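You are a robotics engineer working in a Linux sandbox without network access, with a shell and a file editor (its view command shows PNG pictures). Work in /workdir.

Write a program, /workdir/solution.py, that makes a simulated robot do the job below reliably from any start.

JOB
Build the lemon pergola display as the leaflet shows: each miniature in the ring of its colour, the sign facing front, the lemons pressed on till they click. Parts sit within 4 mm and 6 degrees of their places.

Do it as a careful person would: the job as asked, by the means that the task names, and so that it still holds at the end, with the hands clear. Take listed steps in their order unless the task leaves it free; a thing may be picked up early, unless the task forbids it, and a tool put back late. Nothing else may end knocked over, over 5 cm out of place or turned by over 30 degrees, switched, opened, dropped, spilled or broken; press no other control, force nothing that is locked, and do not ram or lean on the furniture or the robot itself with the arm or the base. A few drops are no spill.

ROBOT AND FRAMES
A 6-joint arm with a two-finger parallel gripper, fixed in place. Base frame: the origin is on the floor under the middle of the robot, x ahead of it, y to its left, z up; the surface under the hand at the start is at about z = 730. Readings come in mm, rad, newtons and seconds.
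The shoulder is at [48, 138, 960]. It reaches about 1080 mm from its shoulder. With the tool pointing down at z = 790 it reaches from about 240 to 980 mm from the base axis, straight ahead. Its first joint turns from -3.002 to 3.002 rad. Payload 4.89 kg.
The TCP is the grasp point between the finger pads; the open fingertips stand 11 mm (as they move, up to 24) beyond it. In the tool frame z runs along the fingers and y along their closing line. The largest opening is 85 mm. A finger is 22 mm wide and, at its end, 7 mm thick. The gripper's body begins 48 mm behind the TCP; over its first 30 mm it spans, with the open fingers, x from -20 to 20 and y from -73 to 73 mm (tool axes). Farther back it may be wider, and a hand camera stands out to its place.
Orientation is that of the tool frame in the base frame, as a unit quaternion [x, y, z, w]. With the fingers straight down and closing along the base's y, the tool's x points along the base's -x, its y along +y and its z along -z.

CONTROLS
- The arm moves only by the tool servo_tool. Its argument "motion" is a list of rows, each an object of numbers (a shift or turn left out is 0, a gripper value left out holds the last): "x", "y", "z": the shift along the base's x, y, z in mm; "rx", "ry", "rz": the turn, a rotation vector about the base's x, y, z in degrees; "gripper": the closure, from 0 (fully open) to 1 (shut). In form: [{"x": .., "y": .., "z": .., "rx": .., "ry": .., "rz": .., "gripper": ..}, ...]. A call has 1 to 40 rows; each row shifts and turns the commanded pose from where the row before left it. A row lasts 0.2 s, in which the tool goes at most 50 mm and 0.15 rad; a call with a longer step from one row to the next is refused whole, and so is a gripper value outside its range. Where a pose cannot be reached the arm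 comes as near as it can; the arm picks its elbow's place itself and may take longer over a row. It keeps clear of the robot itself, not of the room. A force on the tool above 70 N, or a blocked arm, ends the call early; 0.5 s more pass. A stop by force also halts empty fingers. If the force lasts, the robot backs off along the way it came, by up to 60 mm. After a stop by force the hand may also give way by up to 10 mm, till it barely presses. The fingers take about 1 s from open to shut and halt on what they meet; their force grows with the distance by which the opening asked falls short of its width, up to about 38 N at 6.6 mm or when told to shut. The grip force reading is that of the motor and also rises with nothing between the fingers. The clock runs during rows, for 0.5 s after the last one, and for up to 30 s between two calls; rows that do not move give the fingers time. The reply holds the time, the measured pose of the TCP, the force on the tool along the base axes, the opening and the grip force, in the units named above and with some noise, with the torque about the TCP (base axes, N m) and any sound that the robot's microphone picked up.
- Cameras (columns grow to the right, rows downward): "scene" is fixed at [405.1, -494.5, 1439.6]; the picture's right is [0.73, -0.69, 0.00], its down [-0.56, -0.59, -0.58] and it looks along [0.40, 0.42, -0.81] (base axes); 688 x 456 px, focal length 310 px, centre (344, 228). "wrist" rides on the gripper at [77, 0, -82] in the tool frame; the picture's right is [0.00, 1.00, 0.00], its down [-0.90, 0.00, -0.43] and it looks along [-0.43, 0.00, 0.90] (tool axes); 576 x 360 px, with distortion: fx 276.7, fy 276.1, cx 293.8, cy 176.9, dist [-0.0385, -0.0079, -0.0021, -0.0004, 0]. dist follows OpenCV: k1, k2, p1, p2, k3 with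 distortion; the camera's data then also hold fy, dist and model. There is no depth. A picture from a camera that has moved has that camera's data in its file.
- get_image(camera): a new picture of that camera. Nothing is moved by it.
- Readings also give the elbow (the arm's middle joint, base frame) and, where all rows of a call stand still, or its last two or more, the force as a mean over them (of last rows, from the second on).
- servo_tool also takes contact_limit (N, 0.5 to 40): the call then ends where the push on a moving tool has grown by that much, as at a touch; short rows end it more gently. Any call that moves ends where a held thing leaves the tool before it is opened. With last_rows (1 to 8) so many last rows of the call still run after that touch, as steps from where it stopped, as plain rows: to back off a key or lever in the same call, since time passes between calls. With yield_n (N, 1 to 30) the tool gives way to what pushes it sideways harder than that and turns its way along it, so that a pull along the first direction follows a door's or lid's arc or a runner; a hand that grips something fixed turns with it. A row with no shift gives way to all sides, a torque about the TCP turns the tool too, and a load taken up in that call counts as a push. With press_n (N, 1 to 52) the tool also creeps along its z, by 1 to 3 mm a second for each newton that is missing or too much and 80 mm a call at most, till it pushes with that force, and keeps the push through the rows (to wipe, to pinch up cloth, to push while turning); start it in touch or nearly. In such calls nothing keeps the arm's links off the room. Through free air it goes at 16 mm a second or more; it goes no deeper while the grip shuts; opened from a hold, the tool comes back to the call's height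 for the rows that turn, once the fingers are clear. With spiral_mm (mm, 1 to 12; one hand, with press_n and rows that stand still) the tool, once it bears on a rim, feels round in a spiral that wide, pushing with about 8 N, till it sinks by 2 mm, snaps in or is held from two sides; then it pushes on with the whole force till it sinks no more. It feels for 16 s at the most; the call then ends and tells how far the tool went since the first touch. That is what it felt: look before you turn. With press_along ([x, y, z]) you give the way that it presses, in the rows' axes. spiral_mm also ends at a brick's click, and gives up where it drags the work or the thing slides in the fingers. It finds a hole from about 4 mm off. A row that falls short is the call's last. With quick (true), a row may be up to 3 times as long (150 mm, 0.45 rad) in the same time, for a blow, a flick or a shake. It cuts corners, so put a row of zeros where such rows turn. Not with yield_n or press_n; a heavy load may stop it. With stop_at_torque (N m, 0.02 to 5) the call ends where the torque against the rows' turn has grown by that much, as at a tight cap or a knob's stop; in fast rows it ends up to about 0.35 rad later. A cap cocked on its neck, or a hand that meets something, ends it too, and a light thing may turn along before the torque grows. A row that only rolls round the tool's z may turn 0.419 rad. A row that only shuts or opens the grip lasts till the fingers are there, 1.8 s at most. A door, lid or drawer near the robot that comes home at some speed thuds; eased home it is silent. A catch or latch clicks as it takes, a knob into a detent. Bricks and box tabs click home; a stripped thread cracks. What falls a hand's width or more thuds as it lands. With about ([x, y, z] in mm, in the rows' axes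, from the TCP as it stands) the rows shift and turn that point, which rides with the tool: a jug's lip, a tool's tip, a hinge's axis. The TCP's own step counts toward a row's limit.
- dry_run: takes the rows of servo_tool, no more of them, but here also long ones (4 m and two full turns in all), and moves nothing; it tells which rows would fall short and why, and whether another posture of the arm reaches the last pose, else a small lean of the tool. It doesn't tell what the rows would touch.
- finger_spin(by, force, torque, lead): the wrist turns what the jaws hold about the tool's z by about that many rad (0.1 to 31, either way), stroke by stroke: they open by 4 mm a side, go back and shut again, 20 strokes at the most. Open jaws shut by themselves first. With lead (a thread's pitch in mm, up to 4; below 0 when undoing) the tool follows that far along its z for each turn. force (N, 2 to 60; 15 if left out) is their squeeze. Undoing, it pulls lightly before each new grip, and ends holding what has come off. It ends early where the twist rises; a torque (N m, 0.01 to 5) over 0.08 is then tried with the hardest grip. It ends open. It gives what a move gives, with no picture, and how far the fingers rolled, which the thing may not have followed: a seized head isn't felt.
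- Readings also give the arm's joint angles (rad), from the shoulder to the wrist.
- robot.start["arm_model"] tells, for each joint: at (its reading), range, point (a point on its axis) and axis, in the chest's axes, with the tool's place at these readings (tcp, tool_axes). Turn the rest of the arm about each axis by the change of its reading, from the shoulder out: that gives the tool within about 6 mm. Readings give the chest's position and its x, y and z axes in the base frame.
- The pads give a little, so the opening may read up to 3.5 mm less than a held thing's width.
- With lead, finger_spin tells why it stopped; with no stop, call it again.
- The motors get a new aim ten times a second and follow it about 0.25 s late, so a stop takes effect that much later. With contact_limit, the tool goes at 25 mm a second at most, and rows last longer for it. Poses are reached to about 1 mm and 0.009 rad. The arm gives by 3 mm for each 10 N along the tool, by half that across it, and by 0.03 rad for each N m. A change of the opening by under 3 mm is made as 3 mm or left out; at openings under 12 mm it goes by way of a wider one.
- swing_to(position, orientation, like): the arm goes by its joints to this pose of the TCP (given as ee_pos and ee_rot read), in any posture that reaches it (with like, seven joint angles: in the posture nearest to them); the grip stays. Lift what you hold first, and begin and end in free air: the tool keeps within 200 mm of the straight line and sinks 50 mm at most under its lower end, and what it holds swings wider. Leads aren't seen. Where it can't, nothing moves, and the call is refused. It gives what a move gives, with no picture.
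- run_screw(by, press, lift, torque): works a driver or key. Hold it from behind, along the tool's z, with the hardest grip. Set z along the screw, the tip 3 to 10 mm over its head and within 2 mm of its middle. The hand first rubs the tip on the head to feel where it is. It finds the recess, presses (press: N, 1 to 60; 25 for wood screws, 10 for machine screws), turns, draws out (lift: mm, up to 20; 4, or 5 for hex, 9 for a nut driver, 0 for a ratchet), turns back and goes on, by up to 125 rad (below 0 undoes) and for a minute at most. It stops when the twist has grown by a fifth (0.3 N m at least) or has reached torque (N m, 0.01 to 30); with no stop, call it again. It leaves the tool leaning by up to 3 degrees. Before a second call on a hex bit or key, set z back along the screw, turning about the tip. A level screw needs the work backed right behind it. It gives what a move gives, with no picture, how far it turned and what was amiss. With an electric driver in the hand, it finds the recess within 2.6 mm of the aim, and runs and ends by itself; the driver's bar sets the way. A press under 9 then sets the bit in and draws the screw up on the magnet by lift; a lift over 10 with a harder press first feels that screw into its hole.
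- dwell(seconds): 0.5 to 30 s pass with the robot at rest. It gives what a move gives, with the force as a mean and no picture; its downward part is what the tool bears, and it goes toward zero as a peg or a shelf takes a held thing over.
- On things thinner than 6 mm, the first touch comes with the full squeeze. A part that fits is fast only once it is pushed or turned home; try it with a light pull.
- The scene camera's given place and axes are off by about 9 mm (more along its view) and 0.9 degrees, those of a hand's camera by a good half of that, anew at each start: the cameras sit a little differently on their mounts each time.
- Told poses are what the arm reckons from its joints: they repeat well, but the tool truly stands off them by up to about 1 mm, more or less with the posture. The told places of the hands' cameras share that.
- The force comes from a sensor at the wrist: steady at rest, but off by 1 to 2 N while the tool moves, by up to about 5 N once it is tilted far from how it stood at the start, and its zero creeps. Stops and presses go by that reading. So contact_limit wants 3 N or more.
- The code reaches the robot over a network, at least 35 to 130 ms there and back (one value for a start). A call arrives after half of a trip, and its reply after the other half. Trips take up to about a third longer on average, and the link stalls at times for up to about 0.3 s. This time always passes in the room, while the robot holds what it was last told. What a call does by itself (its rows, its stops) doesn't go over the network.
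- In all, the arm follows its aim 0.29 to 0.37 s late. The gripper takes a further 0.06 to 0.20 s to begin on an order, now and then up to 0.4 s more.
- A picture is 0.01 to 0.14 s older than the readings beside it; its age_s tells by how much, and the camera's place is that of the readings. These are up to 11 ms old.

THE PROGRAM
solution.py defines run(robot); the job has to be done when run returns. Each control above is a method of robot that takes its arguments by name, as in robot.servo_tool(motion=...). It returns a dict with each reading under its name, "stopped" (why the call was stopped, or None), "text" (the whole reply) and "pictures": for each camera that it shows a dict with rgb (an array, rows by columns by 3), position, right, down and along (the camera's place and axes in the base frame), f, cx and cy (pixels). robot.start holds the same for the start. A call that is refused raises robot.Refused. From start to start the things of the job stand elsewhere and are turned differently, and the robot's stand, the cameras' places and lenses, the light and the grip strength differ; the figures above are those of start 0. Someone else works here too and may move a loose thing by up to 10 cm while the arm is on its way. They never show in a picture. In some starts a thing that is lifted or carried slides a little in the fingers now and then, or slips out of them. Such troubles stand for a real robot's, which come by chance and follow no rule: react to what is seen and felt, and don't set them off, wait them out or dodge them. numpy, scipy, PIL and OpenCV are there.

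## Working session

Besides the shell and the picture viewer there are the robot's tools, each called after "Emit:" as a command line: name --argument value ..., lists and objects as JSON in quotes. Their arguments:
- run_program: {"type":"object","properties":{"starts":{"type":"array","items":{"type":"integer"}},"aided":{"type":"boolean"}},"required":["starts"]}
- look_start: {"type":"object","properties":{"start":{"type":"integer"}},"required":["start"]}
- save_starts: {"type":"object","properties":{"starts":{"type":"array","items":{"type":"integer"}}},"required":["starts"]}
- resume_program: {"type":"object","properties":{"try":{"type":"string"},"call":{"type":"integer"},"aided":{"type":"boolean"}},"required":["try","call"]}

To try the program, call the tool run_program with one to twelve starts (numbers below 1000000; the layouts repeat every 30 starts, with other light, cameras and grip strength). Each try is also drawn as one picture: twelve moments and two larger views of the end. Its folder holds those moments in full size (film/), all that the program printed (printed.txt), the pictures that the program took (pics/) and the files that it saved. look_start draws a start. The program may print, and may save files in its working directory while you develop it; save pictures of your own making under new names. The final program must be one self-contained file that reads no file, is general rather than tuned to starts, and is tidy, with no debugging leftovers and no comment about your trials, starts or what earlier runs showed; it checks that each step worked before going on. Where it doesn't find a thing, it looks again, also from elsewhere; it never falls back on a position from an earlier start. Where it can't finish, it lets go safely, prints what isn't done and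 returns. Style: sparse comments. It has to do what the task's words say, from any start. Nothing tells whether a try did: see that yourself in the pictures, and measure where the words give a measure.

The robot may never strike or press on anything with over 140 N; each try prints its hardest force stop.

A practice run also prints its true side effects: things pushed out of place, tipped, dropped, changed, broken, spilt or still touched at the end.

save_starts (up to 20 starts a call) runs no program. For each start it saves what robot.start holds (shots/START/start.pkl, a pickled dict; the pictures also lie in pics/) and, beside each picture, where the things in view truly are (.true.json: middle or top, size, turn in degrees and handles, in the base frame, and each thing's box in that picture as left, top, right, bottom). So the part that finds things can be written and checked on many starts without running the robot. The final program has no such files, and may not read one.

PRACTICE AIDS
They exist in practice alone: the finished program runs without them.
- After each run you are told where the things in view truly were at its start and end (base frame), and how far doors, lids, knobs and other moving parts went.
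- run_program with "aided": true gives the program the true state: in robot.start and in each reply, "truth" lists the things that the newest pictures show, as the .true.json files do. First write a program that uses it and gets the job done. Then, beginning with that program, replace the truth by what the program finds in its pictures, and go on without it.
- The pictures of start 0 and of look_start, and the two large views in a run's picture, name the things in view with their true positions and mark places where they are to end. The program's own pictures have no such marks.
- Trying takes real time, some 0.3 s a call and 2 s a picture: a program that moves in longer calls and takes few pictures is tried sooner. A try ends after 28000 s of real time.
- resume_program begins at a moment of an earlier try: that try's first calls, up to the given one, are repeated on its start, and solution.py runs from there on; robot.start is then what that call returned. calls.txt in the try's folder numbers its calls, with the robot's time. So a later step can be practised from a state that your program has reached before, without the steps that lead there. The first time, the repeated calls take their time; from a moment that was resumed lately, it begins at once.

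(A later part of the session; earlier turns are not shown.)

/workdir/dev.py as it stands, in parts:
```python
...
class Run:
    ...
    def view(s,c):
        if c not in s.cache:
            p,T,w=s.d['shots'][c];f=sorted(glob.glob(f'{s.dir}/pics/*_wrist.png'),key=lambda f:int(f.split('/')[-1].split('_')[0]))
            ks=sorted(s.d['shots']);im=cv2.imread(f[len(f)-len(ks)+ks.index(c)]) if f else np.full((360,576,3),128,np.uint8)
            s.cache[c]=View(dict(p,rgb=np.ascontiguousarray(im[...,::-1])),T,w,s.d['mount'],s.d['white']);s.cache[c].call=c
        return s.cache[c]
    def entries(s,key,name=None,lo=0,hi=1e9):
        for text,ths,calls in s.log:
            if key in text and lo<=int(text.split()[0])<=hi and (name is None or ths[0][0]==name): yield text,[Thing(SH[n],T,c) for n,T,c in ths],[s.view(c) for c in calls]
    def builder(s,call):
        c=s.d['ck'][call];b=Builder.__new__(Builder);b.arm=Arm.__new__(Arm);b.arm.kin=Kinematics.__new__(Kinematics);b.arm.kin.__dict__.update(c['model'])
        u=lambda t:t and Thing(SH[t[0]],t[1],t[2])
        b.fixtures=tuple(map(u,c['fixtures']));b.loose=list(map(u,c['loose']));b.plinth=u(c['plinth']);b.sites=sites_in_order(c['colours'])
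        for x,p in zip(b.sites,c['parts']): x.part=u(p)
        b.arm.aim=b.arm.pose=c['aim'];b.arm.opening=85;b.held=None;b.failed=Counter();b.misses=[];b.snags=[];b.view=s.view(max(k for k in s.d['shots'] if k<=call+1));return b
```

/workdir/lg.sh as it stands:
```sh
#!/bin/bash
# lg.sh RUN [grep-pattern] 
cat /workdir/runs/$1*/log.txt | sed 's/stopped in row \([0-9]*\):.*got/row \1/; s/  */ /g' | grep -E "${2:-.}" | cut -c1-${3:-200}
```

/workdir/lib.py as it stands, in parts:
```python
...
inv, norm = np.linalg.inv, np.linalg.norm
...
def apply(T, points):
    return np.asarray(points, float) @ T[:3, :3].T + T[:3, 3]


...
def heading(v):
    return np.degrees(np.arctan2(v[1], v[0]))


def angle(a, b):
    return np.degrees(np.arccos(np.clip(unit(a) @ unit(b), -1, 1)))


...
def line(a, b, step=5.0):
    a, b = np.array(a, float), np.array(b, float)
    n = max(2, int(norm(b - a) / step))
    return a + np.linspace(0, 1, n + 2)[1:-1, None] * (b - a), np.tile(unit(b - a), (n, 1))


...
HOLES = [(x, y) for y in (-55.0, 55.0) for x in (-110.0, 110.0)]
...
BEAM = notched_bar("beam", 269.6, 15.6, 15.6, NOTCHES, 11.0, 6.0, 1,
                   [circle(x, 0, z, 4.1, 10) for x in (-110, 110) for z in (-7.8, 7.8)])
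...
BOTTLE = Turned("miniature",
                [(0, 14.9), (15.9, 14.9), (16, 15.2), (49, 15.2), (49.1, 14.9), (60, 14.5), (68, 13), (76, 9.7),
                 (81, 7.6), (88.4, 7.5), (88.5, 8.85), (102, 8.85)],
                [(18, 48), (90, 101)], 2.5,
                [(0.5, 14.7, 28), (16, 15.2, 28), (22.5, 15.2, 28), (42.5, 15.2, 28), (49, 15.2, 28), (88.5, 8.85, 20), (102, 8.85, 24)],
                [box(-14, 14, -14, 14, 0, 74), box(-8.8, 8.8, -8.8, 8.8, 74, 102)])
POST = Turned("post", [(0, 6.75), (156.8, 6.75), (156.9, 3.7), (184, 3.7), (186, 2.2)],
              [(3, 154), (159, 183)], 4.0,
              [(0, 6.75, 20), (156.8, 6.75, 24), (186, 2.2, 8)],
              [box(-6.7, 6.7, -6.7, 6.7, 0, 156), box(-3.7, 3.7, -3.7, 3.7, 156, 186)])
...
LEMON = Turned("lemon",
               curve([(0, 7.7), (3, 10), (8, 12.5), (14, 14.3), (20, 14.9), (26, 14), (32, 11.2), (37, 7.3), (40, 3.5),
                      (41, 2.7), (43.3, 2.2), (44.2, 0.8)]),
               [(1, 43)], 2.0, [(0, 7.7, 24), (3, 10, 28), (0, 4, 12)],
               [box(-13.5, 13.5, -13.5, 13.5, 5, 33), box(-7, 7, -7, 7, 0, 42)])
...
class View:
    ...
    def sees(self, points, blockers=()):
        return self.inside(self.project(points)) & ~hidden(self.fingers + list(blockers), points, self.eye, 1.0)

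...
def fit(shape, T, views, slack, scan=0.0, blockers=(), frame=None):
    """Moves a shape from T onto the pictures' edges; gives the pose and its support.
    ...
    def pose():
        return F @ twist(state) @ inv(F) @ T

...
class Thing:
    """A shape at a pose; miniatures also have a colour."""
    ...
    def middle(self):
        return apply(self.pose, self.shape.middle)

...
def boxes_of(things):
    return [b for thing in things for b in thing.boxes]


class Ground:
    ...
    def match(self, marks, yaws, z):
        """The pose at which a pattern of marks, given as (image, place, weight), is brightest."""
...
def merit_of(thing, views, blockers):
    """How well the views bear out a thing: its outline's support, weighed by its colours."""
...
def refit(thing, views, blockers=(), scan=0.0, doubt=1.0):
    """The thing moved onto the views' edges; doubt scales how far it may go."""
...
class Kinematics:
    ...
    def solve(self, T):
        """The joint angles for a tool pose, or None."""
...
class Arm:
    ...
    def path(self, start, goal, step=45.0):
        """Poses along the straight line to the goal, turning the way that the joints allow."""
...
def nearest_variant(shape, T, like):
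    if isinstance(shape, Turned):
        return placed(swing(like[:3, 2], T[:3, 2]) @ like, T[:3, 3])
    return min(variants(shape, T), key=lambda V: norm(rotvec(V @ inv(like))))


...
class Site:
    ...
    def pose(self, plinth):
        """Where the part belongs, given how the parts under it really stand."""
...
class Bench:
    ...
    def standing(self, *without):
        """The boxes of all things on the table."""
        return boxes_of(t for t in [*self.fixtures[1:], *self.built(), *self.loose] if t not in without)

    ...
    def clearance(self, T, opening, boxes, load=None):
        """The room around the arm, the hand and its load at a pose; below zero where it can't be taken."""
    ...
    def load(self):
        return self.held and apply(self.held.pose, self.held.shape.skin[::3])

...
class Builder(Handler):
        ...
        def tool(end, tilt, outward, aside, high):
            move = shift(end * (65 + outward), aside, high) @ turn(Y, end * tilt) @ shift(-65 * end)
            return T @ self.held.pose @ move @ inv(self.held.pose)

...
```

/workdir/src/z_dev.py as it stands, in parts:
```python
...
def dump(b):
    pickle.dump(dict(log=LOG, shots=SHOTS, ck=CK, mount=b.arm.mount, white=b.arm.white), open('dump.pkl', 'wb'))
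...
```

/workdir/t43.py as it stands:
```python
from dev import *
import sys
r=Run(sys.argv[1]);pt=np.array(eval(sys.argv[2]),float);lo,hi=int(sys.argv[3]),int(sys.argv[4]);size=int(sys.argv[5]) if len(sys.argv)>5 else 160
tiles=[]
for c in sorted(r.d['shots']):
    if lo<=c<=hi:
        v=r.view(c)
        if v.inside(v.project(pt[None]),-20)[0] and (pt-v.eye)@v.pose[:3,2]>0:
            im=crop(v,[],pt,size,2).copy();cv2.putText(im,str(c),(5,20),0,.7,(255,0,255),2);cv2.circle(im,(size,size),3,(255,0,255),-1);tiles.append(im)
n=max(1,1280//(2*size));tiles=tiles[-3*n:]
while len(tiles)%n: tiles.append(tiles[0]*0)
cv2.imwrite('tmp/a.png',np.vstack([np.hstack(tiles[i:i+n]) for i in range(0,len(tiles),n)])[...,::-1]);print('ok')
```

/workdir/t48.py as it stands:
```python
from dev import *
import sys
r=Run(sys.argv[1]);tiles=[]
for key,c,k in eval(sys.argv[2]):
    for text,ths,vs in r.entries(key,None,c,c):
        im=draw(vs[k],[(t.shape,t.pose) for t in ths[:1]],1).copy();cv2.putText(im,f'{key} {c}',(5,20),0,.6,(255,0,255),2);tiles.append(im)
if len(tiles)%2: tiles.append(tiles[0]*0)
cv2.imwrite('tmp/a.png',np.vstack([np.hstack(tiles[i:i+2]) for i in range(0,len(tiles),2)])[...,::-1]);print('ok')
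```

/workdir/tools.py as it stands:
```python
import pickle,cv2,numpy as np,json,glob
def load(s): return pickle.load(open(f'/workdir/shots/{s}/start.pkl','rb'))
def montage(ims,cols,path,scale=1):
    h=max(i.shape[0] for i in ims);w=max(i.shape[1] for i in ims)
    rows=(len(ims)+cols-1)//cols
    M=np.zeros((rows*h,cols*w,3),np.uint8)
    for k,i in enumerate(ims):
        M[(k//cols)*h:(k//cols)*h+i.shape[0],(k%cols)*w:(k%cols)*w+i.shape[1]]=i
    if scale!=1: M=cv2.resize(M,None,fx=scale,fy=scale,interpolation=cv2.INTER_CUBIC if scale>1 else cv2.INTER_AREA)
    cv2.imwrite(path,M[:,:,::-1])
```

View /workdir/tmp/a.png

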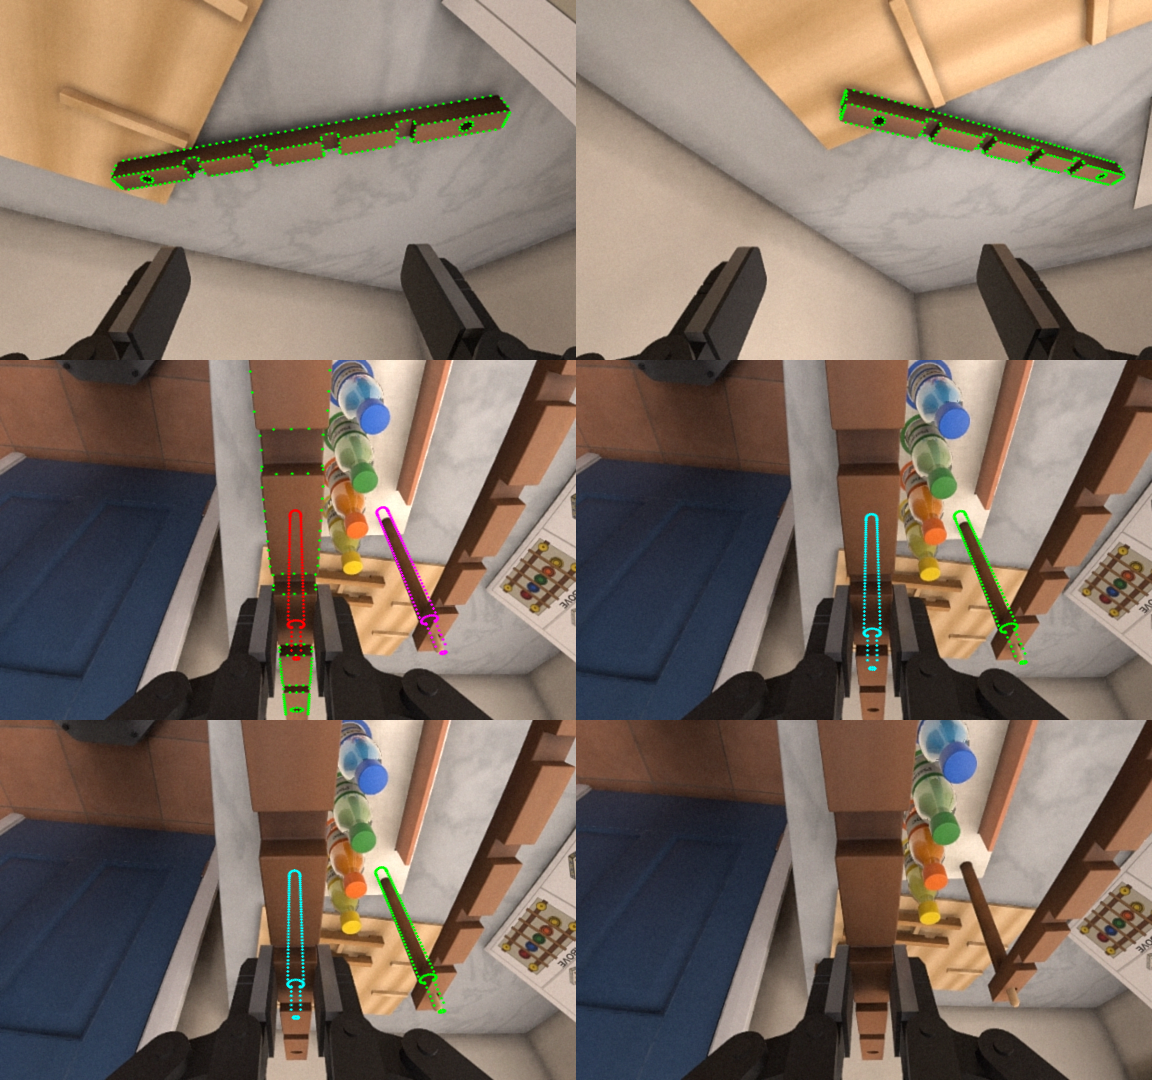

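```bash
cd /workdir && cat > t64.py <<'E'
from dev import *
import os,re
rows=[]
for d in sorted(glob.glob('runs/0[2-9]*')):
    if not os.path.exists(d+'/dump.pkl') or not os.path.exists(d+'/log.txt'): continue
    D=pickle.load(open(d+'/dump.pkl','rb'));L=[l.split() for l in open(d+'/log.txt') if re.match(r' *\d+ +\d',l)]
    ks=sorted(D.get('ck',{}))
    for k,k2 in zip(ks,ks[1:]+[1e9]):
        c=D['ck'][k];n=next((i for i,p in enumerate(c['parts']) if not p),99)
        if n not in (10,11): continue
        seg=[l for l in L if k<int(l[0])<=k2]
        low=[float(l[4]) for l in seg if l[2]=='lowered']
        if not low: continue
        P=c['plinth'][1];tips=[apply(inv(P)@c['parts'][i][1],(0,0,186))[:2]-HOLES[i-6] for i in ((6,7) if n==10 else (8,9))]
        plan=[l for l in seg if l[2]=='plan']
        rows.append((abs(tips[1][0]-tips[0][0]),d[5:],n,tips,low,plan[0][5:7] if plan else ''))
print(len(rows),'spacing err quantiles',np.quantile([r[0] for r in rows],[.5,.8,.9,1]),'tip off',np.quantile([norm(t) for r in rows for t in r[3]],[.5,.8,.9,1]))
for r in sorted(rows,key=lambda r:-r[0]):
    if r[0]>1.7 or r[4][0]>3.2: print(round(r[0],1),*r[1:])
E
python3 t64.py; ./lg.sh 047_start55 . 170 | awk '$1>=364 && $1<=560' | grep -v "track\|creep" | head -60
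```

```text
77 spacing err quantiles [0.72 1.66 2.02 3.41] tip off [0.85 1.48 1.91 3.4 ]
3.4 028_start21 10 [array([2.67, 0.29]), array([-0.73,  0.19])] [0.46] ['0.30', '0.00']
2.9 047_start47 11 [array([0.49, 1.38]), array([-2.38, -2.4 ])] [15.33, 16.6, 28.45, 18.91, 23.27, -7.72, -7.43, -5.9] ['14.01', '15.00']
2.8 032_start27 10 [array([-0.81,  0.19]), array([ 1.96, -1.7 ])] [0.14] ['0.33', '0.00']
2.7 025_start10 11 [array([ 2.25, -2.55]), array([-0.48,  0.42])] [0.38] ['13.65', '15.00']
2.5 027_start14 10 [array([-0.97, -0.73]), array([ 1.49, -0.29])] [0.06] ['0.16', '0.00']
2.2 027_start13 11 [array([2.2 , 0.05]), array([-0.04, -0.21])] [-0.3] ['45.11', '45.00']
2.1 032_start25 10 [array([-0.5 ,  0.69]), array([ 1.58, -0.92])] [1.24] ['0.35', '0.00']
2.0 047_start56 11 [array([-2.25,  0.93]), array([-0.23,  0.29])] [0.29] ['0.06', '0.00']
2.0 025_start14 10 [array([-1.31,  0.23]), array([0.71, 0.43])] [0.1] ['0.02', '0.00']
1.9 028_start16 11 [array([1.77, 0.07]), array([-0.14, -0.54])] [1.04] ['0.16', '0.00']
1.9 028_start19 10 [array([-2.33, -0.47]), array([-0.44,  0.25])] [1.08] ['0.53', '0.00']
1.8 025_start12 10 [array([-1.57,  0.28]), array([0.22, 0.49])] [0.37] ['0.25', '0.00']
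1.8 025_start11 11 [array([ 0.57, -0.18]), array([-1.19, -2.74])] [0.59] ['11.18', '15.00']
1.7 028_start20 11 [array([-1.84,  1.49]), array([-0.11, -0.05])] [-0.13] ['16.55', '15.00']
1.3 035_start22 11 [array([-1.41, -0.15]), array([-0.09, -1.48])] [29.12, 0.01] ['44.95', '45.00']
1.2 022_start0 10 [array([ 0.06, -0.22]), array([-1.13,  1.49])] [18.45, 18.23, -0.22] ['0.21', '0.00']
0.9 028_start18 10 [array([-0.38,  0.7 ]), array([-1.32, -1.87])] [18.9, 17.78, 0.55] ['0.06', '0.00']
0.7 032_start25 11 [array([0.59, 0.34]), array([-0.13,  0.72])] [26.87, 26.74, 26.77, 26.61, 27.45, 23.66, 14.26] ['60.06', '30.00']
 364 658.7 measure beam [-0.1 0.7 -0.6] 1.20 merit 0.78
 364 658.7 --- checkpoint 11 cpu 95.34
 368 666.7 inspect beam [798.3 -407.8 737.2] [0.0 -0.3 -1.0] tilt 179.71 merit 0.73
 368 666.7 stage beam 9.53 tilts 14.94 75.00 open 30 [-6.4 0.0 -21.2] to [559.8 275.8 879.0]
 371 684.2 hover [-0.4 0.1 0.4] merit 0.66
 373 689.7 TROUBLE the fingers met something on their way to the beam
 397 712.7 surveyed 9 9 [0.6 -0.2 -0.2]
 397 712.7 --- checkpoint 11 cpu 114.25
 401 726.4 inspect beam [826.6 -479.8 738.3] [-0.4 -0.9 -0.0] tilt 179.36 merit 0.82
 401 726.4 stage beam 7.23 tilts 29.93 60.00 open 30 [12.4 0.0 -21.3] to [602.5 276.2 884.8]
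 404 740.6 hover [-0.1 -0.0 0.1] merit 0.72
 406 745.3 shut 16.00 [-0.4 -0.8 1.1] [0.2 -0.4 0.3]
 412 759.1 in hand 0 [0.0 -0.4 -0.0] [0.1 0.0 -0.0] merit 0.86
 412 759.1 in hand 0.05 [-0.0 -0.4 0.3] [0.1 0.2 -0.0] merit 0.88
 412 759.1 in hand 0.17 [-0.0 -0.4 0.0] [0.1 0.2 -0.0] merit 0.88
 415 765.6 set down 0.61
 417 768.9 --- checkpoint 11 cpu 124.46
 421 775.2 inspect beam [584.4 278.0 867.9] [3.5 1.9 -5.1] tilt 88.21 merit 0.02
 421 775.2 TROUBLE the beam is not where it was
 445 809.0 surveyed 9 9 [0.1 -0.1 -0.0]
 445 809.0 --- checkpoint 11 cpu 135.78
 449 825.1 inspect beam [569.5 176.3 757.2] [-0.2 0.2 -0.6] tilt 89.09 merit 0.82
 449 825.1 stage beam 7.74 tilts 10.10 75.00 open 30 [-6.4 -21.2 -0.0] to [560.3 276.2 878.8]
 452 844.5 hover [0.0 0.0 -0.0] merit 0.53
 454 849.3 shut 16.00 [0.2 0.6 0.5] [-0.4 -0.2 -0.0]
 459 856.8 in hand 0 [0.0 -0.1 0.0] [0.2 0.0 -0.0] merit 0.61
 459 856.8 in hand 0.05 [0.0 -0.2 0.3] [0.2 1.1 -0.0] merit 0.67
 459 856.8 in hand 0.17 [0.8 -0.2 0.3] [0.2 0.7 -0.0] merit 0.70
 462 863.4 set down 1.08
 464 866.7 --- checkpoint 11 cpu 152.15
 468 873.5 inspect beam [582.6 275.4 872.8] [1.4 -0.8 -0.8] tilt 89.92 merit 0.78
 468 873.5 plan 7.31 tilts 59.92 30.00 open 30 [-12.4 0.0 21.3]
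 471 883.2 hover [0.0 0.0 0.2] merit 0.80
 473 888.1 shut 16.00 [-0.4 -1.2 -0.6] [-0.4 -0.2 0.8]
 478 897.5 in hand 0 [0.0 -0.0 0.0] [0.0 0.0 -0.0] merit 0.27
 478 897.5 in hand 0.05 [0.0 -0.5 1.1] [0.0 0.2 -0.4] merit 0.66
 478 897.5 in hand 0.17 [1.6 -0.5 0.7] [0.0 0.2 -0.4] merit 0.74
 482 906.3 lowered high 0.07 [0.2 -0.2] [-0.3 0.6 3.5] [0.1 0.2 -0.1]
 487 913.0 measure beam [0.2 0.3 -0.6] 0.29 merit 0.81
 487 913.0 --- checkpoint 12 cpu 157.12
 491 919.6 inspect rafter [567.6 -310.4 754.1] [1.0 0.4 0.1] tilt 0.54 merit 0.69
 491 919.6 plan 0.41 tilts 0.54 0.00 open 24 [12.0 -0.0 19.2]
 494 926.8 hover [-0.1 -0.1 0.1] merit 0.63
 496 931.8 shut 10.00 [-0.3 1.0 0.8] [-0.4 -0.9 0.8]
 501 939.1 in hand 0 [0.0 -0.3 -0.0] [-0.0 0.0 -0.1] merit 0.57
 501 939.1 in hand 0.05 [0.0 -0.3 0.3] [-0.0 2.1 -0.2] merit 0.59
 501 939.1 in hand 0.17 [1.2 -0.3 -0.5] [-0.0 0.3 -0.1] merit 0.74
 506 945.6 lowered high 4.41 [1.0 -0.1] [0.1 1.1 0.1] [-0.1 0.0 0.0]
 511 949.5 in hand 0 [0.0 -0.2 0.0] [-0.0 0.0 -0.0] merit 0.58
 511 949.5 in hand 0.05 [0.0 -0.1 0.7] [-0.0 1.4 -0.1] merit 0.59
 511 949.5 in hand 0.17 [1.1 -0.2 0.6] [-0.0 -1.2 -0.0] merit 0.74
 516 956.5 lowered high 1.74 [-0.1 -0.3] [0.3 0.7 1.0] [-0.1 0.1 0.0]
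 521 962.0 measure rafter [-0.2 1.6 3.0] 2.80 merit 0.84
 521 962.0 --- checkpoint 12 cpu 160.76
 525 968.1 inspect rafter [669.2 -63.6 907.4] [-0.4 -0.3 -0.5] tilt 2.57 merit 0.84
 525 968.1 plan 0.42 tilts 2.57 0.00 open 24 [12.0 -0.0 19.2]
 528 973.9 hover [0.3 0.0 -0.1] merit 0.61
 530 978.9 shut 10.00 [0.0 1.4 0.9] [0.3 -0.5 1.1]
 535 983.1 in hand 0 [0.1 -0.3 -0.0] [-0.0 -0.0 -0.2] merit 0.75
 535 983.1 in hand 0.05 [0.1 -0.3 -0.6] [-0.0 -0.1 -0.2] merit 0.74
```

```bash
cd /workdir && python3 t48.py 047_start55 "[('inspect',449,0),('inspect',449,1),('inspect',468,0),('inspect',468,1),('measure',487,0),('measure',487,1)]"
```

```text
ok
```

View /workdir/tmp/a.png

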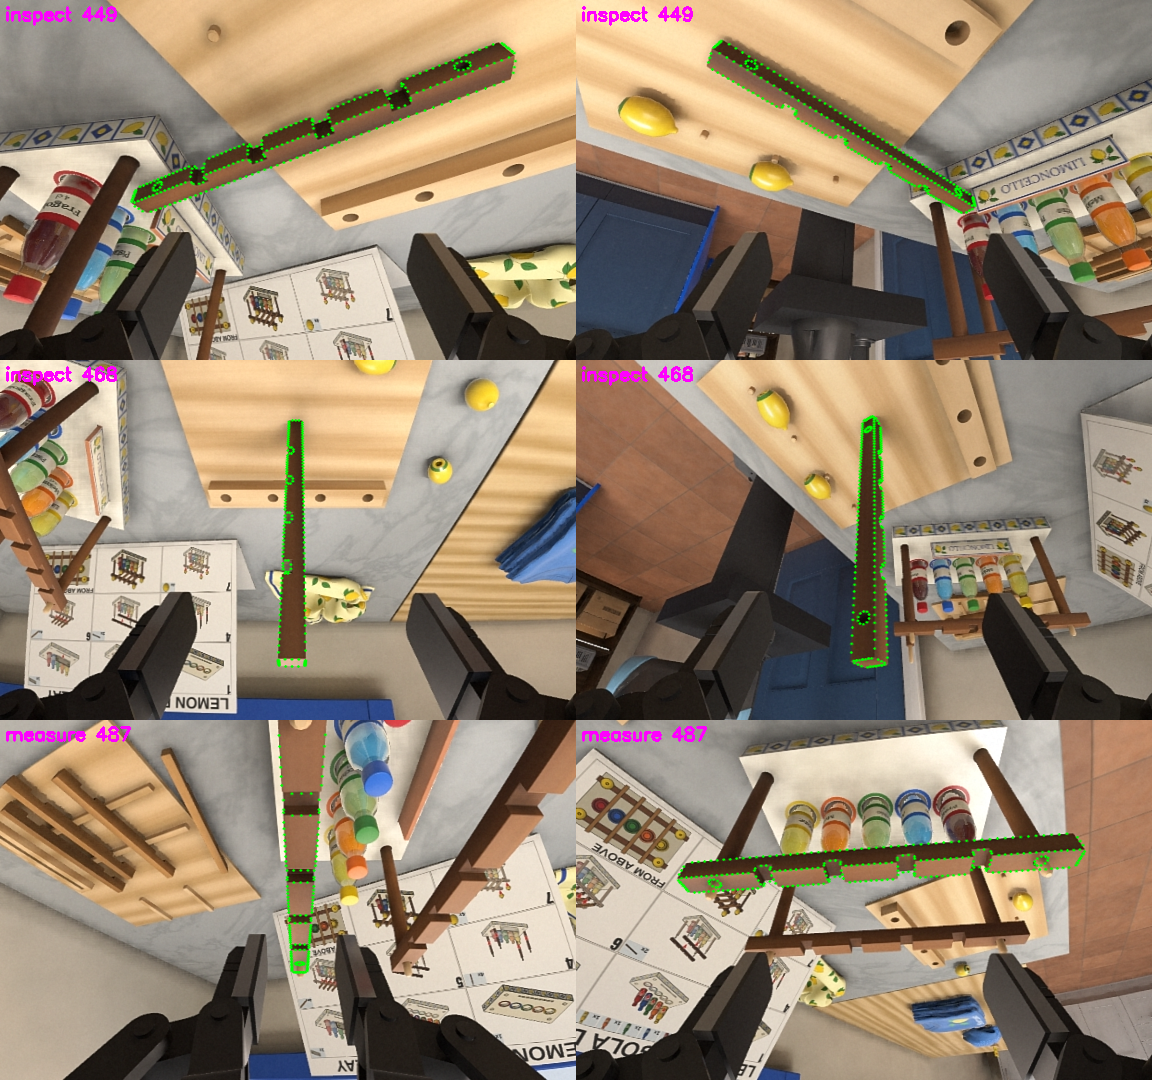

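```bash
cd /workdir && cat > t65.py <<'E'
from dev import *
r=Run('047_start55');b=r.builder(487);P=b.plinth.pose
beams=[Thing(BEAM,s.part.pose) for s in b.sites[10:12]]
def ends(t,k):
    T=nearest_variant(BEAM,inv(P)@t.pose,np.eye(4));return np.array([apply(T,(x,0,0))[1]-HOLES[2*k][1] for x in (-72,72)]+[T[0,3]])
print('ck',ends(beams[0],0),ends(beams[1],1))
for text,ths,vs in list(r.entries('measure','rafter',480,1100)):
    beams=[refit(t,vs,ths[0].boxes,4.0) for t in beams]
    print(text[:62],ends(beams[0],0),ends(beams[1],1),[round(merit_of(t,vs,ths[0].boxes),2) for t in beams])
import os,re
rows=[]
for d in sorted(glob.glob('runs/0[2-9]*')):
    if not os.path.exists(d+'/dump.pkl') or not os.path.exists(d+'/log.txt'): continue
    D=pickle.load(open(d+'/dump.pkl','rb'));L=[l.split() for l in open(d+'/log.txt') if re.match(r' *\d+ +\d',l)]
    ks=sorted(D.get('ck',{}))
    for k,k2 in zip(ks,ks[1:]+[1e9]):
        c=D['ck'][k];n=next((i for i,p in enumerate(c['parts']) if not p),99)
        if n!=12: continue
        low=[float(l[4]) for l in L if k<int(l[0])<=k2 and l[2]=='lowered']
        if not low: continue
        P=c['plinth'][1];e=[ends(Thing(BEAM,c['parts'][10+i][1]),i) for i in (0,1)]
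        rows.append((round(e[1][0]-e[0][0],1),d[5:],low));break
print(len(rows),[x for x in sorted(rows) if abs(x[0])>1.2 or x[2][0]>1.2])
E
python3 t65.py | sed 's/np.float64//g'; cat src/e_arm.py | sed -n '/^class Arm/,$p'; python3 t48.py 047_start55 "[('measure',521,0),('measure',521,1)]"
```

```text
ck [ 0.72  0.67 -0.05] [0.55 0.04 0.23]
 521  962.0 measure rafter [-0.2 1.6 3.0] 2.80 merit 0.84 [7.17 8.28 0.22] [1.05 0.27 0.61] [(0.79), (0.71)]
 555 1006.5 measure rafter [0.2 0.8 2.8] 2.77 merit 0.85 [7.28 8.11 0.02] [0.88 0.21 0.38] [(0.81), (0.72)]
 622 1103.9 measure rafter [0.1 0.8 1.8] 2.53 merit 0.82 [8.25 8.91 0.04] [0.96 0.23 0.38] [(0.76), (0.72)]
 648 1153.9 measure rafter [-0.4 1.8 1.6] 2.53 merit 0.81 [8.04 9.25 0.29] [0.97 0.26 0.29] [(0.65), (0.68)]
 674 1203.6 measure rafter [-0.6 0.9 2.5] 2.62 merit 0.88 [7.11 7.59 0.62] [1.32 0.77 0.67] [(0.65), (0.64)]
 709 1254.8 measure rafter [-0.3 1.2 2.9] 2.75 merit 0.86 [6.61 7.31 0.15] [1.1  0.49 0.25] [(0.64), (0.63)]
 747 1308.4 measure rafter [0.2 -0.1 3.2] 2.68 merit 0.85 [6.39 7.1  0.28] [0.84 0.24 0.64] [(0.64), (0.64)]
 784 1361.1 measure rafter [-0.1 0.7 3.1] 2.83 merit 0.83 [6.02 6.78 0.45] [0.73 0.12 0.43] [(0.63), (0.66)]
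 816 1410.1 measure rafter [0.2 -0.0 3.4] 2.75 merit 0.83 [5.57 6.6  1.15] [0.96 0.39 0.77] [(0.61), (0.6)]
 842 1451.7 measure rafter [0.2 1.2 3.3] 3.00 merit 0.86 [ 6.89  7.8  -0.13] [1.12 0.13 0.37] [(0.71), (0.68)]
 866 1492.3 measure rafter [-0.3 0.4 1.6] 2.54 merit 0.83 [7.32 8.12 0.28] [1.16 0.54 0.35] [(0.65), (0.67)]
 892 1536.6 measure rafter [-0.1 1.7 3.0] 2.71 merit 0.85 [ 7.12  7.81 -0.1 ] [ 1.23  0.6  -0.07] [(0.65), (0.68)]
 948 1607.5 measure rafter [0.1 2.1 3.3] 2.68 merit 0.83 [7.21 7.61 0.12] [1.18 0.89 0.51] [(0.61), (0.63)]
1007 1681.3 measure rafter [-0.1 2.6 3.4] 2.69 merit 0.83 [7.53 7.54 0.35] [0.68 0.56 0.11] [(0.63), (0.62)]
1030 1720.1 measure rafter [0.5 0.8 3.0] 2.62 merit 0.84 [7.24 7.48 0.35] [0.53 0.32 0.3 ] [(0.63), (0.63)]
1056 1761.3 measure rafter [0.1 1.5 3.6] 2.73 merit 0.81 [7.33 6.47 1.03] [0.5  0.23 0.04] [(0.59), (0.59)]
36 [((-0.5), '020_start8', [8.82, 7.87, 7.48]), ((-0.2), '047_start55', [4.41, 1.74]), ((0.4), '027_start13', [2.32]), ((1.3), '022_start7', [0.82]), ((1.5), '020_start4', [2.03])]
class Arm:
    """Moves the tool and keeps the last readings and the commanded pose."""

    def __init__(self, robot):
        self.robot = robot
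        self.kin = Kinematics(robot.start)
        self.mount, self.white = np.eye(4), 220.0
        self.clicks = 0
        self.note(robot.start)
        self.aim = self.pose.copy()

    def note(self, reply):
        self.reply = reply
        self.pose = placed(twist(np.r_[0, 0, 0, Rotation.from_quat(reply["ee_rot"]).as_rotvec()]), reply["ee_pos"])
        self.opening = reply["gripper_width"]
        heard = " ".join(row for row in reply["text"].splitlines() if row.startswith("heard"))
        self.clicks += "snap" in heard or "click" in heard

    def path(self, start, goal, step=45.0):
        """Poses along the straight line to the goal, turning the way that the joints allow."""
        a, b = self.kin.solve(start), self.kin.solve(goal)
        way = goal[:3, 3] - start[:3, 3]
        spin = rotvec(goal @ inv(start))
        by_joints = a is not None and b is not None and (norm(spin) > 0.6 or abs(b[5] - a[5]) > 2)
        n = int(norm(way) / step + 0.999) or 1
        while True:
            poses = []
            for t in np.arange(1, n) / n:
                R = self.kin.chain(a + t * (b - a))[4] if by_joints else twist(np.r_[0, 0, 0, t * spin]) @ start
                poses.append(placed(R, start[:3, 3] + t * way))
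            poses.append(goal)
            widest = max(norm(rotvec(q @ inv(p))) for p, q in zip([start] + poses, poses))
            if widest < 0.145 or n > 150:
                return poses
            n = max(n + 1, int(n * widest / 0.145))

    def send(self, poses, opening=None, **options):
        """Runs through the poses; tells whether the tool got to the last one unstopped."""
        for k in range(0, len(poses), 40):
            rows, last = [], self.aim
            for T in poses[k:k + 40]:
                step = np.r_[T[:3, 3] - last[:3, 3], np.degrees(rotvec(T @ inv(last)))]
                rows.append(dict(zip(("x", "y", "z", "rx", "ry", "rz"), step.tolist())))
                last = T
            if opening is not None:
                rows[0]["gripper"] = float(np.clip(1 - opening / 85, 0, 1))
            try:
                self.note(self.robot.servo_tool(motion=rows, **options))
            except self.robot.Refused as refusal:
                raise Trouble(f"a move was refused ({refusal})") from refusal
            if self.reply["stopped"] or (norm(self.pose[:3, 3] - last[:3, 3]) > 12 and norm(self.reply["force"]) < 9):
                way = [self.aim] + poses[k:k + 40]
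                way = [placed(b, p) for a, b in zip(way, way[1:]) for p in np.linspace(a[:3, 3], b[:3, 3], 30)]
                on_line = min(way, key=lambda T: norm((T - self.pose)[:3, 3]))
                self.aim = on_line if "row's line" in self.reply["text"] else self.pose.copy()
                if 'as much as was asked' not in str(self.reply['stopped']): note('STOP', self.reply["stopped"], self.reply["force"], (self.pose - last)[:3, 3], [l for l in self.reply['text'].split('\n')[9:] if not l.startswith(('chest', 'joints allow', 'elbow'))])  # DEV
                return False
            self.aim = last
        return True

    def go(self, goal, step=45.0, opening=None, **options):
        return self.send(self.path(self.aim, goal, step), opening, **options)

    def resync(self):
        """Counts further moves from where the tool really is."""
        self.aim = self.pose.copy()

    def creep(self, goal, point, tolerance=0.35):
        """Shifts the tool until a point that rides with it stands where it would at the goal."""
        for _ in range(4):
            miss = apply(goal, point) - apply(self.pose, point)
            note('   creep', miss, 1000 * rotvec(self.pose @ inv(goal)))  # DEV
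            if norm(miss[:2]) < tolerance and abs(miss[2]) < 1.2:
                return
            self.go(shift(*miss * (0.8 if norm(miss) < 2 else 1)) @ self.aim, 2.0, contact_limit=5)

    def push(self, force, depth):
        """Goes down until the push has grown by so much."""
        return self.go(shift(z=-depth) @ self.aim, 1.5 if force < 10 else 2.5, contact_limit=force)

    def ease(self):
        """Takes a lasting downward push off the tool."""
        if self.reply["force"][2] > 7:
            self.go(shift(z=self.pose[2, 3] - self.aim[2, 3]) @ self.aim, 3)

    def grip(self, opening):
        self.note(self.robot.servo_tool(motion=[{"gripper": float(np.clip(1 - opening / 85, 0, 1))}]))

    def look(self):
        picture = self.robot.get_image(camera="wrist")["pictures"]["wrist"]
        return View(picture, self.pose, self.opening, self.mount, self.white)


def camera_pose(target, distance, yaw, lean):
    """The tool pose whose camera looks at the target from that far, leaning from the vertical towards yaw."""
    R = downward(yaw, lean - 25.5)
    sight = apply(turn(Z, yaw) @ turn(Y, -lean), -Z)
    return placed(R, np.asarray(target) - distance * sight - apply(R, CAMERA_AT))


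ok
```

View /workdir/tmp/a.png

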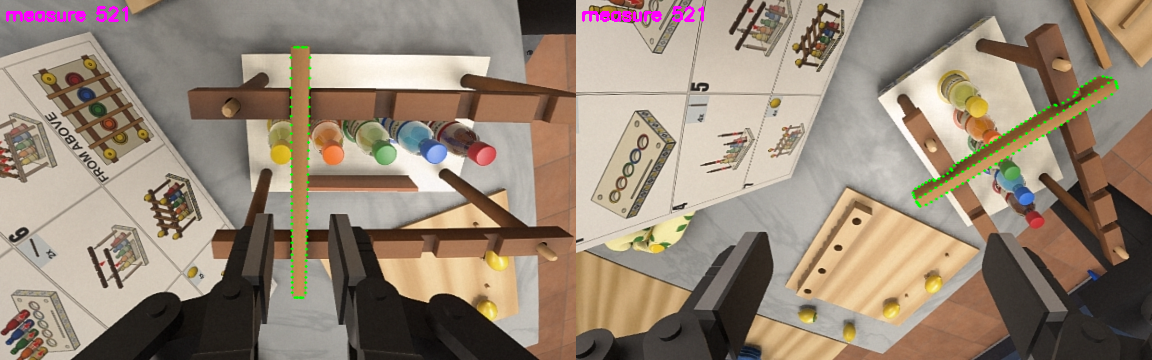

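```bash
cd /workdir && cat > t66.py <<'E'
from dev import *
r=Run('047_start55');b=r.builder(364);P=b.plinth.pose
t=b.sites[10].part
for c in sorted(r.d['shots']):
    if 360<=c<=503:
        v=r.view(c)
        if v.sees(apply(t.pose,BEAM.core)).mean()>0.5:
            T,m=fit(BEAM,t.pose,[v],(6,6,0.1,0,0,0.02),10)
            print(c,(inv(P)@T)[:2,3]-[0,-55],round(m,2),end=' | ')
print()
r=Run('047_start47');b=r.builder(325);P=b.plinth.pose
for k in (8,9):
  t=b.sites[k].part;print('\npost',k,apply(inv(P)@t.pose,(0,0,186))[:2]-HOLES[k-6])
  for c in sorted(r.d['shots']):
    if 270<=c<=400:
        v=r.view(c)
        if v.sees(apply(t.pose,line((0,0,100),(0,0,186))[0])).mean()>0.9:
            T,m=fit(POST,t.pose,[v],(0.3,0.3,0.1,0.02,0.02,0),0.6,b.standing(t))
            if m>0.6: print(c,apply(inv(P)@T,(0,0,186))[:2]-HOLES[k-6],round(m,2),end=' | ')
E
python3 t66.py
```

```text
362 [-0.31  0.84] 0.81 | 364 [0.18 0.51] 0.75 | 375 [0.09 0.38] 0.77 | 377 [-0.22  0.71] 0.76 | 387 [-0.16  0.43] 0.76 | 389 [-0.51  0.07] 0.77 | 435 [-1.01  7.88] 0.66 | 437 [-1.13  8.07] 0.64 | 445 [0.01 7.54] 0.63 | 466 [-1.71  7.  ] 0.74 | 468 [-1.1  12.38] 0.64 | 476 [-0.43  7.36] 0.69 | 478 [-0.93  7.38] 0.65 | 480 [-0.93  7.78] 0.66 | 485 [-0.58  7.59] 0.66 | 487 [-1.2   7.27] 0.75 | 499 [-0.8   6.98] 0.61 | 501 [-0.87  7.37] 0.62 | 

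post 8 [0.49 1.38]
274 [1.39 2.04] 0.82 | 276 [1.38 0.86] 0.79 | 288 [1.76 2.14] 0.82 | 290 [1.68 1.54] 0.83 | 299 [-0.65  0.19] 0.75 | 325 [-1.32  3.12] 0.67 | 
post 9 [-2.38 -2.4 ]
292 [0.13 1.04] 0.62 | 297 [-2.13 -1.64] 0.8 | 299 [-1.48 -2.19] 0.85 | 311 [-2.04 -2.49] 0.78 | 325 [-0.22 -1.06] 0.73 | 
```

```bash
cd /workdir && ./lg.sh 047_start28 . 190 | awk '($1>=60 && $1<=100) || ($1>=500 && $1<=604)' | grep -v "track\|creep\|in hand" | head -60; python3 - <<'E'
from dev import *
r=Run('047_start28');b=r.builder(min(k for k in r.d['ck'] if k>520));print([ (f.shape.name,f.pose[:3,3].round(),round(heading(f.pose[:,0]))) for f in b.fixtures])
E
sed -n '510,513p;545,548p' runs/047_start28/calls.txt | cut -c1-260; grep -h "held thing left" runs/0[2-4]*/log.txt | grep STOP | cut -c1-40 | wc -l; for d in runs/0[2-4]*; do grep -A1 "STOP.*held thing left" $d/log.txt 2>/dev/null | grep TROUBLE | cut -c1-75 | sed "s#^#$(basename $d) #"; done
```

```text
 61 130.5 inspect yellow miniature [750.8 225.9 753.7] [0.8 -3.9 -7.5] tilt 83.47 merit 0.38
 65 137.8 inspect post [803.0 247.8 831.4] [0.2 -0.7 5.7] tilt 4.87 merit 0.90
 65 137.8 stage post 7.28 tilts 25.29 60.00 open 28 [-17.1 0.0 129.6] to [602.0 427.5 754.1]
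 68 142.3 hover [0.0 0.1 -0.3] merit 0.97
 70 147.2 shut 14.10 [-0.5 1.5 -1.0] [0.1 1.1 -0.1]
 78 166.7 set down -0.30
 80 170.0 --- checkpoint 0 cpu 142.92
 84 183.0 inspect yellow miniature [751.0 230.2 759.9] [0.2 0.4 1.6] tilt 82.32 merit 0.51
 88 187.1 inspect blue miniature [757.1 283.7 761.1] [0.4 0.6 4.1] tilt 76.20 merit 0.53
 92 192.3 inspect red miniature [702.7 276.8 789.5] [0.2 1.3 1.4] tilt 0.24 merit 0.62
 92 192.3 stage red miniature 0.08 tilts 0.24 0.00 open 32 [-0.0 0.0 105.7] to [663.5 149.2 843.6]
 95 196.6 hover [0.0 -0.1 -0.0] merit 0.63
 97 201.7 shut 17.60 [0.1 0.3 0.6] [0.0 0.1 0.6]
 98 203.4 STOP stopped in row 7: the held thing left the tool; the commanded pose is now the measured one [0.4 -0.1 -0.1] [-0.1 0.1 -8.6] [stopped in row 7: the held thing left the tool; the
 98 203.4 TROUBLE the red miniature did not come away
 502 987.3 measure post [0.9 0.2 0.3] 0.51 merit 0.95
 502 987.3 --- checkpoint 9 cpu 319.26
 506 1001.1 inspect post [638.3 419.8 736.7] [0.5 0.2 1.0] tilt 90.22 merit 0.81
 506 1001.1 plan 7.47 tilts 60.22 30.00 open 28 [-17.1 0.0 129.6]
 509 1007.3 hover [0.3 0.0 0.1] merit 0.88
 511 1012.4 shut 13.60 [-0.7 3.2 -3.0] [1.4 0.3 -0.7]
 512 1014.2 STOP stopped in row 7: the held thing left the tool; the commanded pose is now the measured one [-0.5 3.0 -3.4] [1.2 0.3 -5.9] [stopped in row 7: the held thing left the tool; th
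 512 1014.2 TROUBLE the post did not come away
 536 1042.5 surveyed 11 11 [0.1 0.1 0.1]
 536 1042.5 --- checkpoint 9 cpu 334.00
 540 1059.4 inspect post [636.0 419.5 739.0] [1.2 0.4 0.3] tilt 91.20 merit 0.82
 540 1059.4 plan 7.86 tilts 46.20 45.00 open 28 [20.5 0.0 120.5]
 543 1067.6 hover [-0.4 0.5 -1.8] merit 0.93
 545 1072.7 shut 13.60 [-0.8 2.3 -2.5] [-0.2 0.5 0.4]
 547 1077.1 SOUND heard: thud, thud, thud, thud
 547 1077.1 STOP stopped in row 8: the held thing left the tool; the commanded pose is now the measured one [0.2 2.0 -2.7] [26.3 558.7 -78.5] [heard: thud, thud, thud, thud stopped in row 8:
 547 1077.1 TROUBLE the arm was stopped on its way (stopped in row 8: the held thing left the tool; the commanded pose is now the measured one)
 571 1100.8 surveyed 11 11 [0.2 -0.3 -0.4]
 571 1100.8 --- checkpoint 9 cpu 378.29
 575 1136.6 inspect post [740.6 -296.2 737.0] [39.0 9.2 -21.5] tilt 88.26 merit 0.05
 575 1136.6 TROUBLE the post is not where it was
 599 1162.8 surveyed 11 11 [-0.1 0.3 0.5]
 599 1162.8 --- checkpoint 9 cpu 404.49
 603 1194.8 inspect post [666.5 -365.1 769.9] [28.4 -1.9 3.4] tilt 91.43 merit 0.25
 603 1194.8 TROUBLE the post is not where it was
[('table', array([499., -93., 730.]), 0), ('leaflet', array([ 957., -109.,  730.]), -98), ('tray with the rack', array([693., 219., 730.]), -91), ('tray with the rails', array([ 713., -432.,  730.]), -93)]
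510 1010.9 s servo_tool
511 1012.4 s servo_tool
512 1014.2 s servo_tool
513 1021.6 s servo_tool
545 1072.7 s servo_tool
546 1075.0 s servo_tool
547 1077.1 s servo_tool
548 1080.5 s servo_tool
16
020_start8   85  153.1 TROUBLE the green miniature did not come away
021_start0  246  457.1 TROUBLE the arm was stopped on its way (stopped in row 5: the h
022_start6  394  716.4 TROUBLE the arm was stopped on its way (stopped in row 22: the 
022_start6  433  796.4 TROUBLE the arm was stopped on its way (stopped in row 5: the h
024_start6  603 1171.6 TROUBLE the arm was stopped on its way (stopped in row 5: the h
027_start11  394  729.4 TROUBLE the arm was stopped on its way (stopped in row 8: the h
027_start17  322  606.7 TROUBLE the arm was stopped on its way (stopped in row 16: the 
028_start18  338  588.3 TROUBLE the beam did not come away
030_start17  350  631.3 TROUBLE the sign did not come away
032_start25   39   84.3 TROUBLE the yellow miniature did not come away
036_start25  224  431.2 TROUBLE the arm was stopped on its way (stopped in row 7: the h
038_start23  275  539.8 TROUBLE the arm was stopped on its way (stopped in row 8: the h
047_start28   98  203.4 TROUBLE the red miniature did not come away
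047_start28  512 1014.2 TROUBLE the post did not come away
047_start28  547 1077.1 TROUBLE the arm was stopped on its way (stopped in row 8: the h
```

```bash
cd /workdir && cat > t67.py <<'E'
from dev import *
r=Run('047_start28');b=r.builder(29)
ks=sorted(r.d['shots'])
print([ (str(t),t.middle.round(),round(angle(t.pose[:3,2],Z))) for t in b.loose if t.shape in (BOTTLE,LEMON)])
tiles=[]
for c in (27,31,33,59,63,543):
    c=min(ks,key=lambda k:abs(k-c));v=r.view(c);im=v.rgb.copy();cv2.putText(im,str(c),(5,20),0,.7,(255,0,255),2);tiles.append(im);print(c,v.tool[:3,3],v.tool[:3,2])
montage(tiles,2,'tmp/a.png')
E
python3 t67.py; ./lg.sh 047_start28 . 150 | head -8
```

```text
[('lemon', array([509.,  63., 745.]), 102), ('lemon', array([535., 317., 744.]), 83), ('lemon', array([568., 261., 753.]), 84), ('lemon', array([580., 199., 754.]), 84), ('blue miniature', array([703., 219., 789.]), 0), ('red miniature', array([703., 276., 789.]), 0), ('green miniature', array([713., 102., 790.]), 0), ('orange miniature', array([703., 333., 789.]), 0), ('yellow miniature', array([703., 162., 789.]), 0)]
27 [617.6 307.7 966.2] [-0.23  0.   -0.97]
31 [619.9 192.5 839.8] [ 0.08  0.04 -1.  ]
33 [535.  338.8 838.9] [ 0.08  0.04 -1.  ]
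59 [679.6 176.2 846.1] [ 0.04 -0.08 -1.  ]
63 [799.5 243.3 928.6] [-0.05 -0.07 -1.  ]
543 [559.4 420.8 803.6] [ 0.72 -0.01 -0.69]
 29 35.5 settled [2.1 1.7 6.0] [693.8 -111.4 758.1] 157.97 20 [yellow orange green blue red]
 29 35.5 --- checkpoint 0 cpu 90.70
 33 69.0 inspect lemon [568.3 262.4 751.8] [-0.0 1.2 -1.4] tilt 86.40 merit 0.18
 33 69.0 TROUBLE the lemon is not where it was
 57 95.0 surveyed 20 20 [0.4 -0.1 -0.1]
 57 95.0 --- checkpoint 0 cpu 135.38
 61 130.5 inspect yellow miniature [750.8 225.9 753.7] [0.8 -3.9 -7.5] tilt 83.47 merit 0.38
 65 137.8 inspect post [803.0 247.8 831.4] [0.2 -0.7 5.7] tilt 4.87 merit 0.90
```

View /workdir/tmp/a.png

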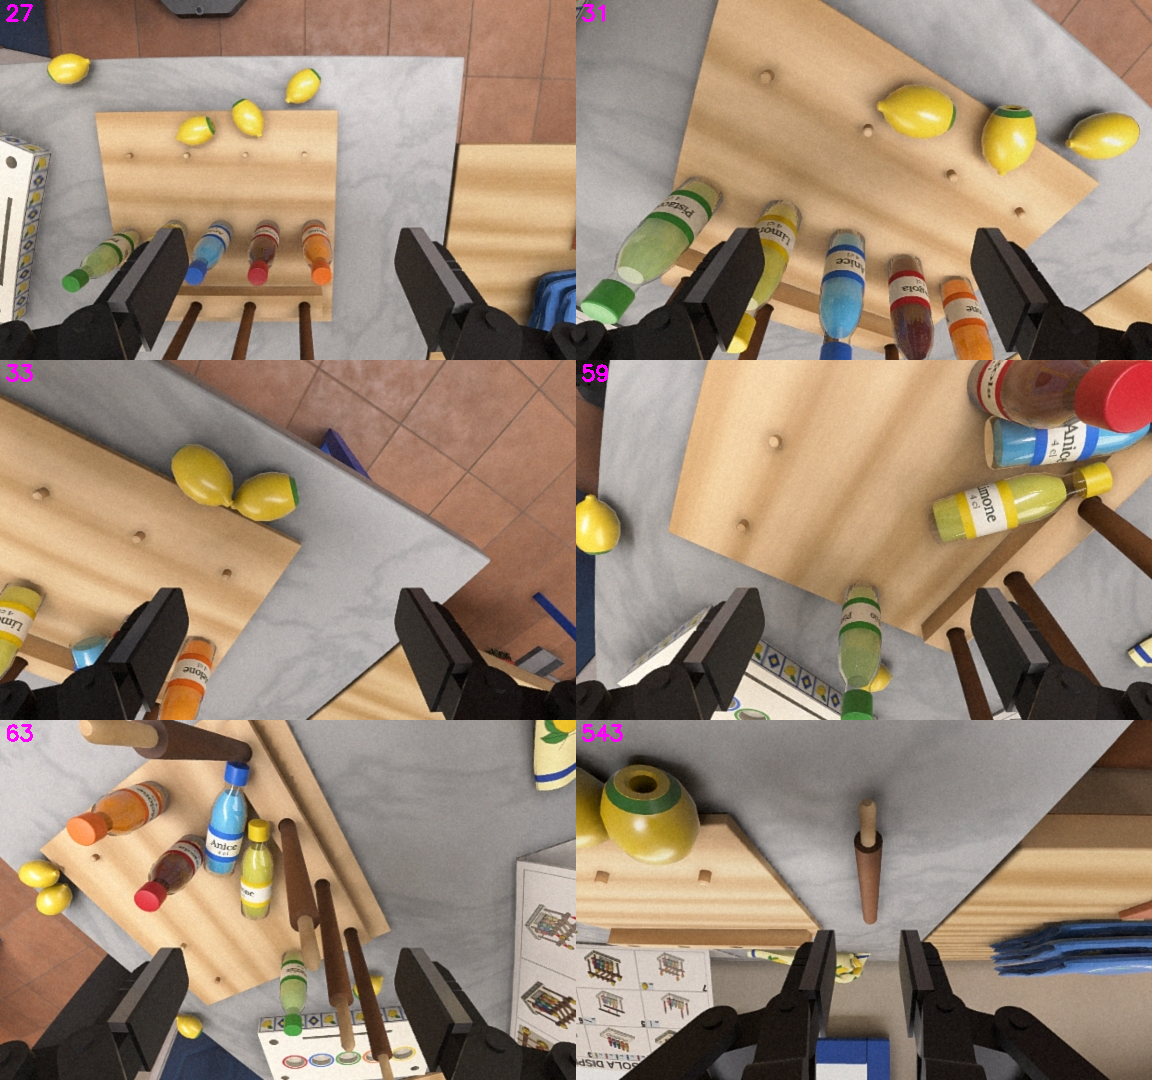

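```bash
cd /workdir && sed -n '28,35p' runs/047_start28/calls.txt; ls runs/047_start28/film | head -20; python3 - <<'E'
from dev import *
r=Run('047_start28');b=r.builder(29)
a,c=r.view(31).tool,r.view(33).tool
print(b.arm.kin.base)
bx=boxes_of([t for t in b.loose if t.shape in (BOTTLE,LEMON)])
for T in [a]+b.arm.path(a,c,40): print(T[:3,3],b.arm.kin.solve(T),round(b.clearance(T,85,bx),1))
b2=r.builder(57);print([(str(t),t.middle.round()) for t in b2.loose if t.shape is LEMON], b.fixtures[2].pose[:3,3],b2.fixtures[2].pose[:3,3])
for c in (15,17,19,21,23,25,27,29,31):
    v=r.view(c);print(c,v.tool[:3,3])
E
python3 t43.py 047_start28 "575,230,750" 1 35 130
```

```text
28 35.5 s servo_tool
29 35.5 s get_image
30 67.2 s servo_tool
31 67.2 s get_image
32 69.0 s servo_tool
33 69.1 s get_image
34 75.7 s servo_tool
35 75.8 s get_image
00_0s.png
01_25s.png
02_88s.png
03_142s.png
04_189s.png
05_296s.png
06_382s.png
07_527s.png
08_662s.png
09_822s.png
10_1134s.png
11_1202s.png
[ 60.   0. 960.]
[619.9 192.5 839.8] [ 0.09  0.43  1.92  2.43  1.53 -0.43] 34.0
[602.92 221.76 839.62] [ 0.14  0.42  1.94  2.44  1.54 -0.38] 34.0
[585.94 251.02 839.44] [ 0.2   0.41  1.95  2.44  1.54 -0.32] 34.0
[568.96 280.28 839.26] [ 0.26  0.41  1.96  2.45  1.55 -0.26] 34.0
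[551.98 309.54 839.08] [ 0.32  0.41  1.95  2.45  1.55 -0.2 ] 34.0
[535.  338.8 838.9] [ 0.38  0.41  1.95  2.45  1.56 -0.14] 34.0
[('lemon', array([510.,  64., 745.])), ('lemon', array([532., 313., 746.])), ('lemon', array([782.,  11., 744.])), ('lemon', array([580., 199., 754.]))] [697.82 218.82 730.07] [698.29 219.3  729.95]
15 [ 638.4 -482.1  966.8]
17 [ 746.6 -492.3  985.6]
19 [ 745.8 -311.3  985.2]
21 [739.7 -82.5 992.1]
23 [736.4 118.2 985.7]
25 [736.2 308.2 985.9]
27 [617.6 307.7 966.2]
29 [619.  116.8 966.8]
31 [619.9 192.5 839.8]
ok
```

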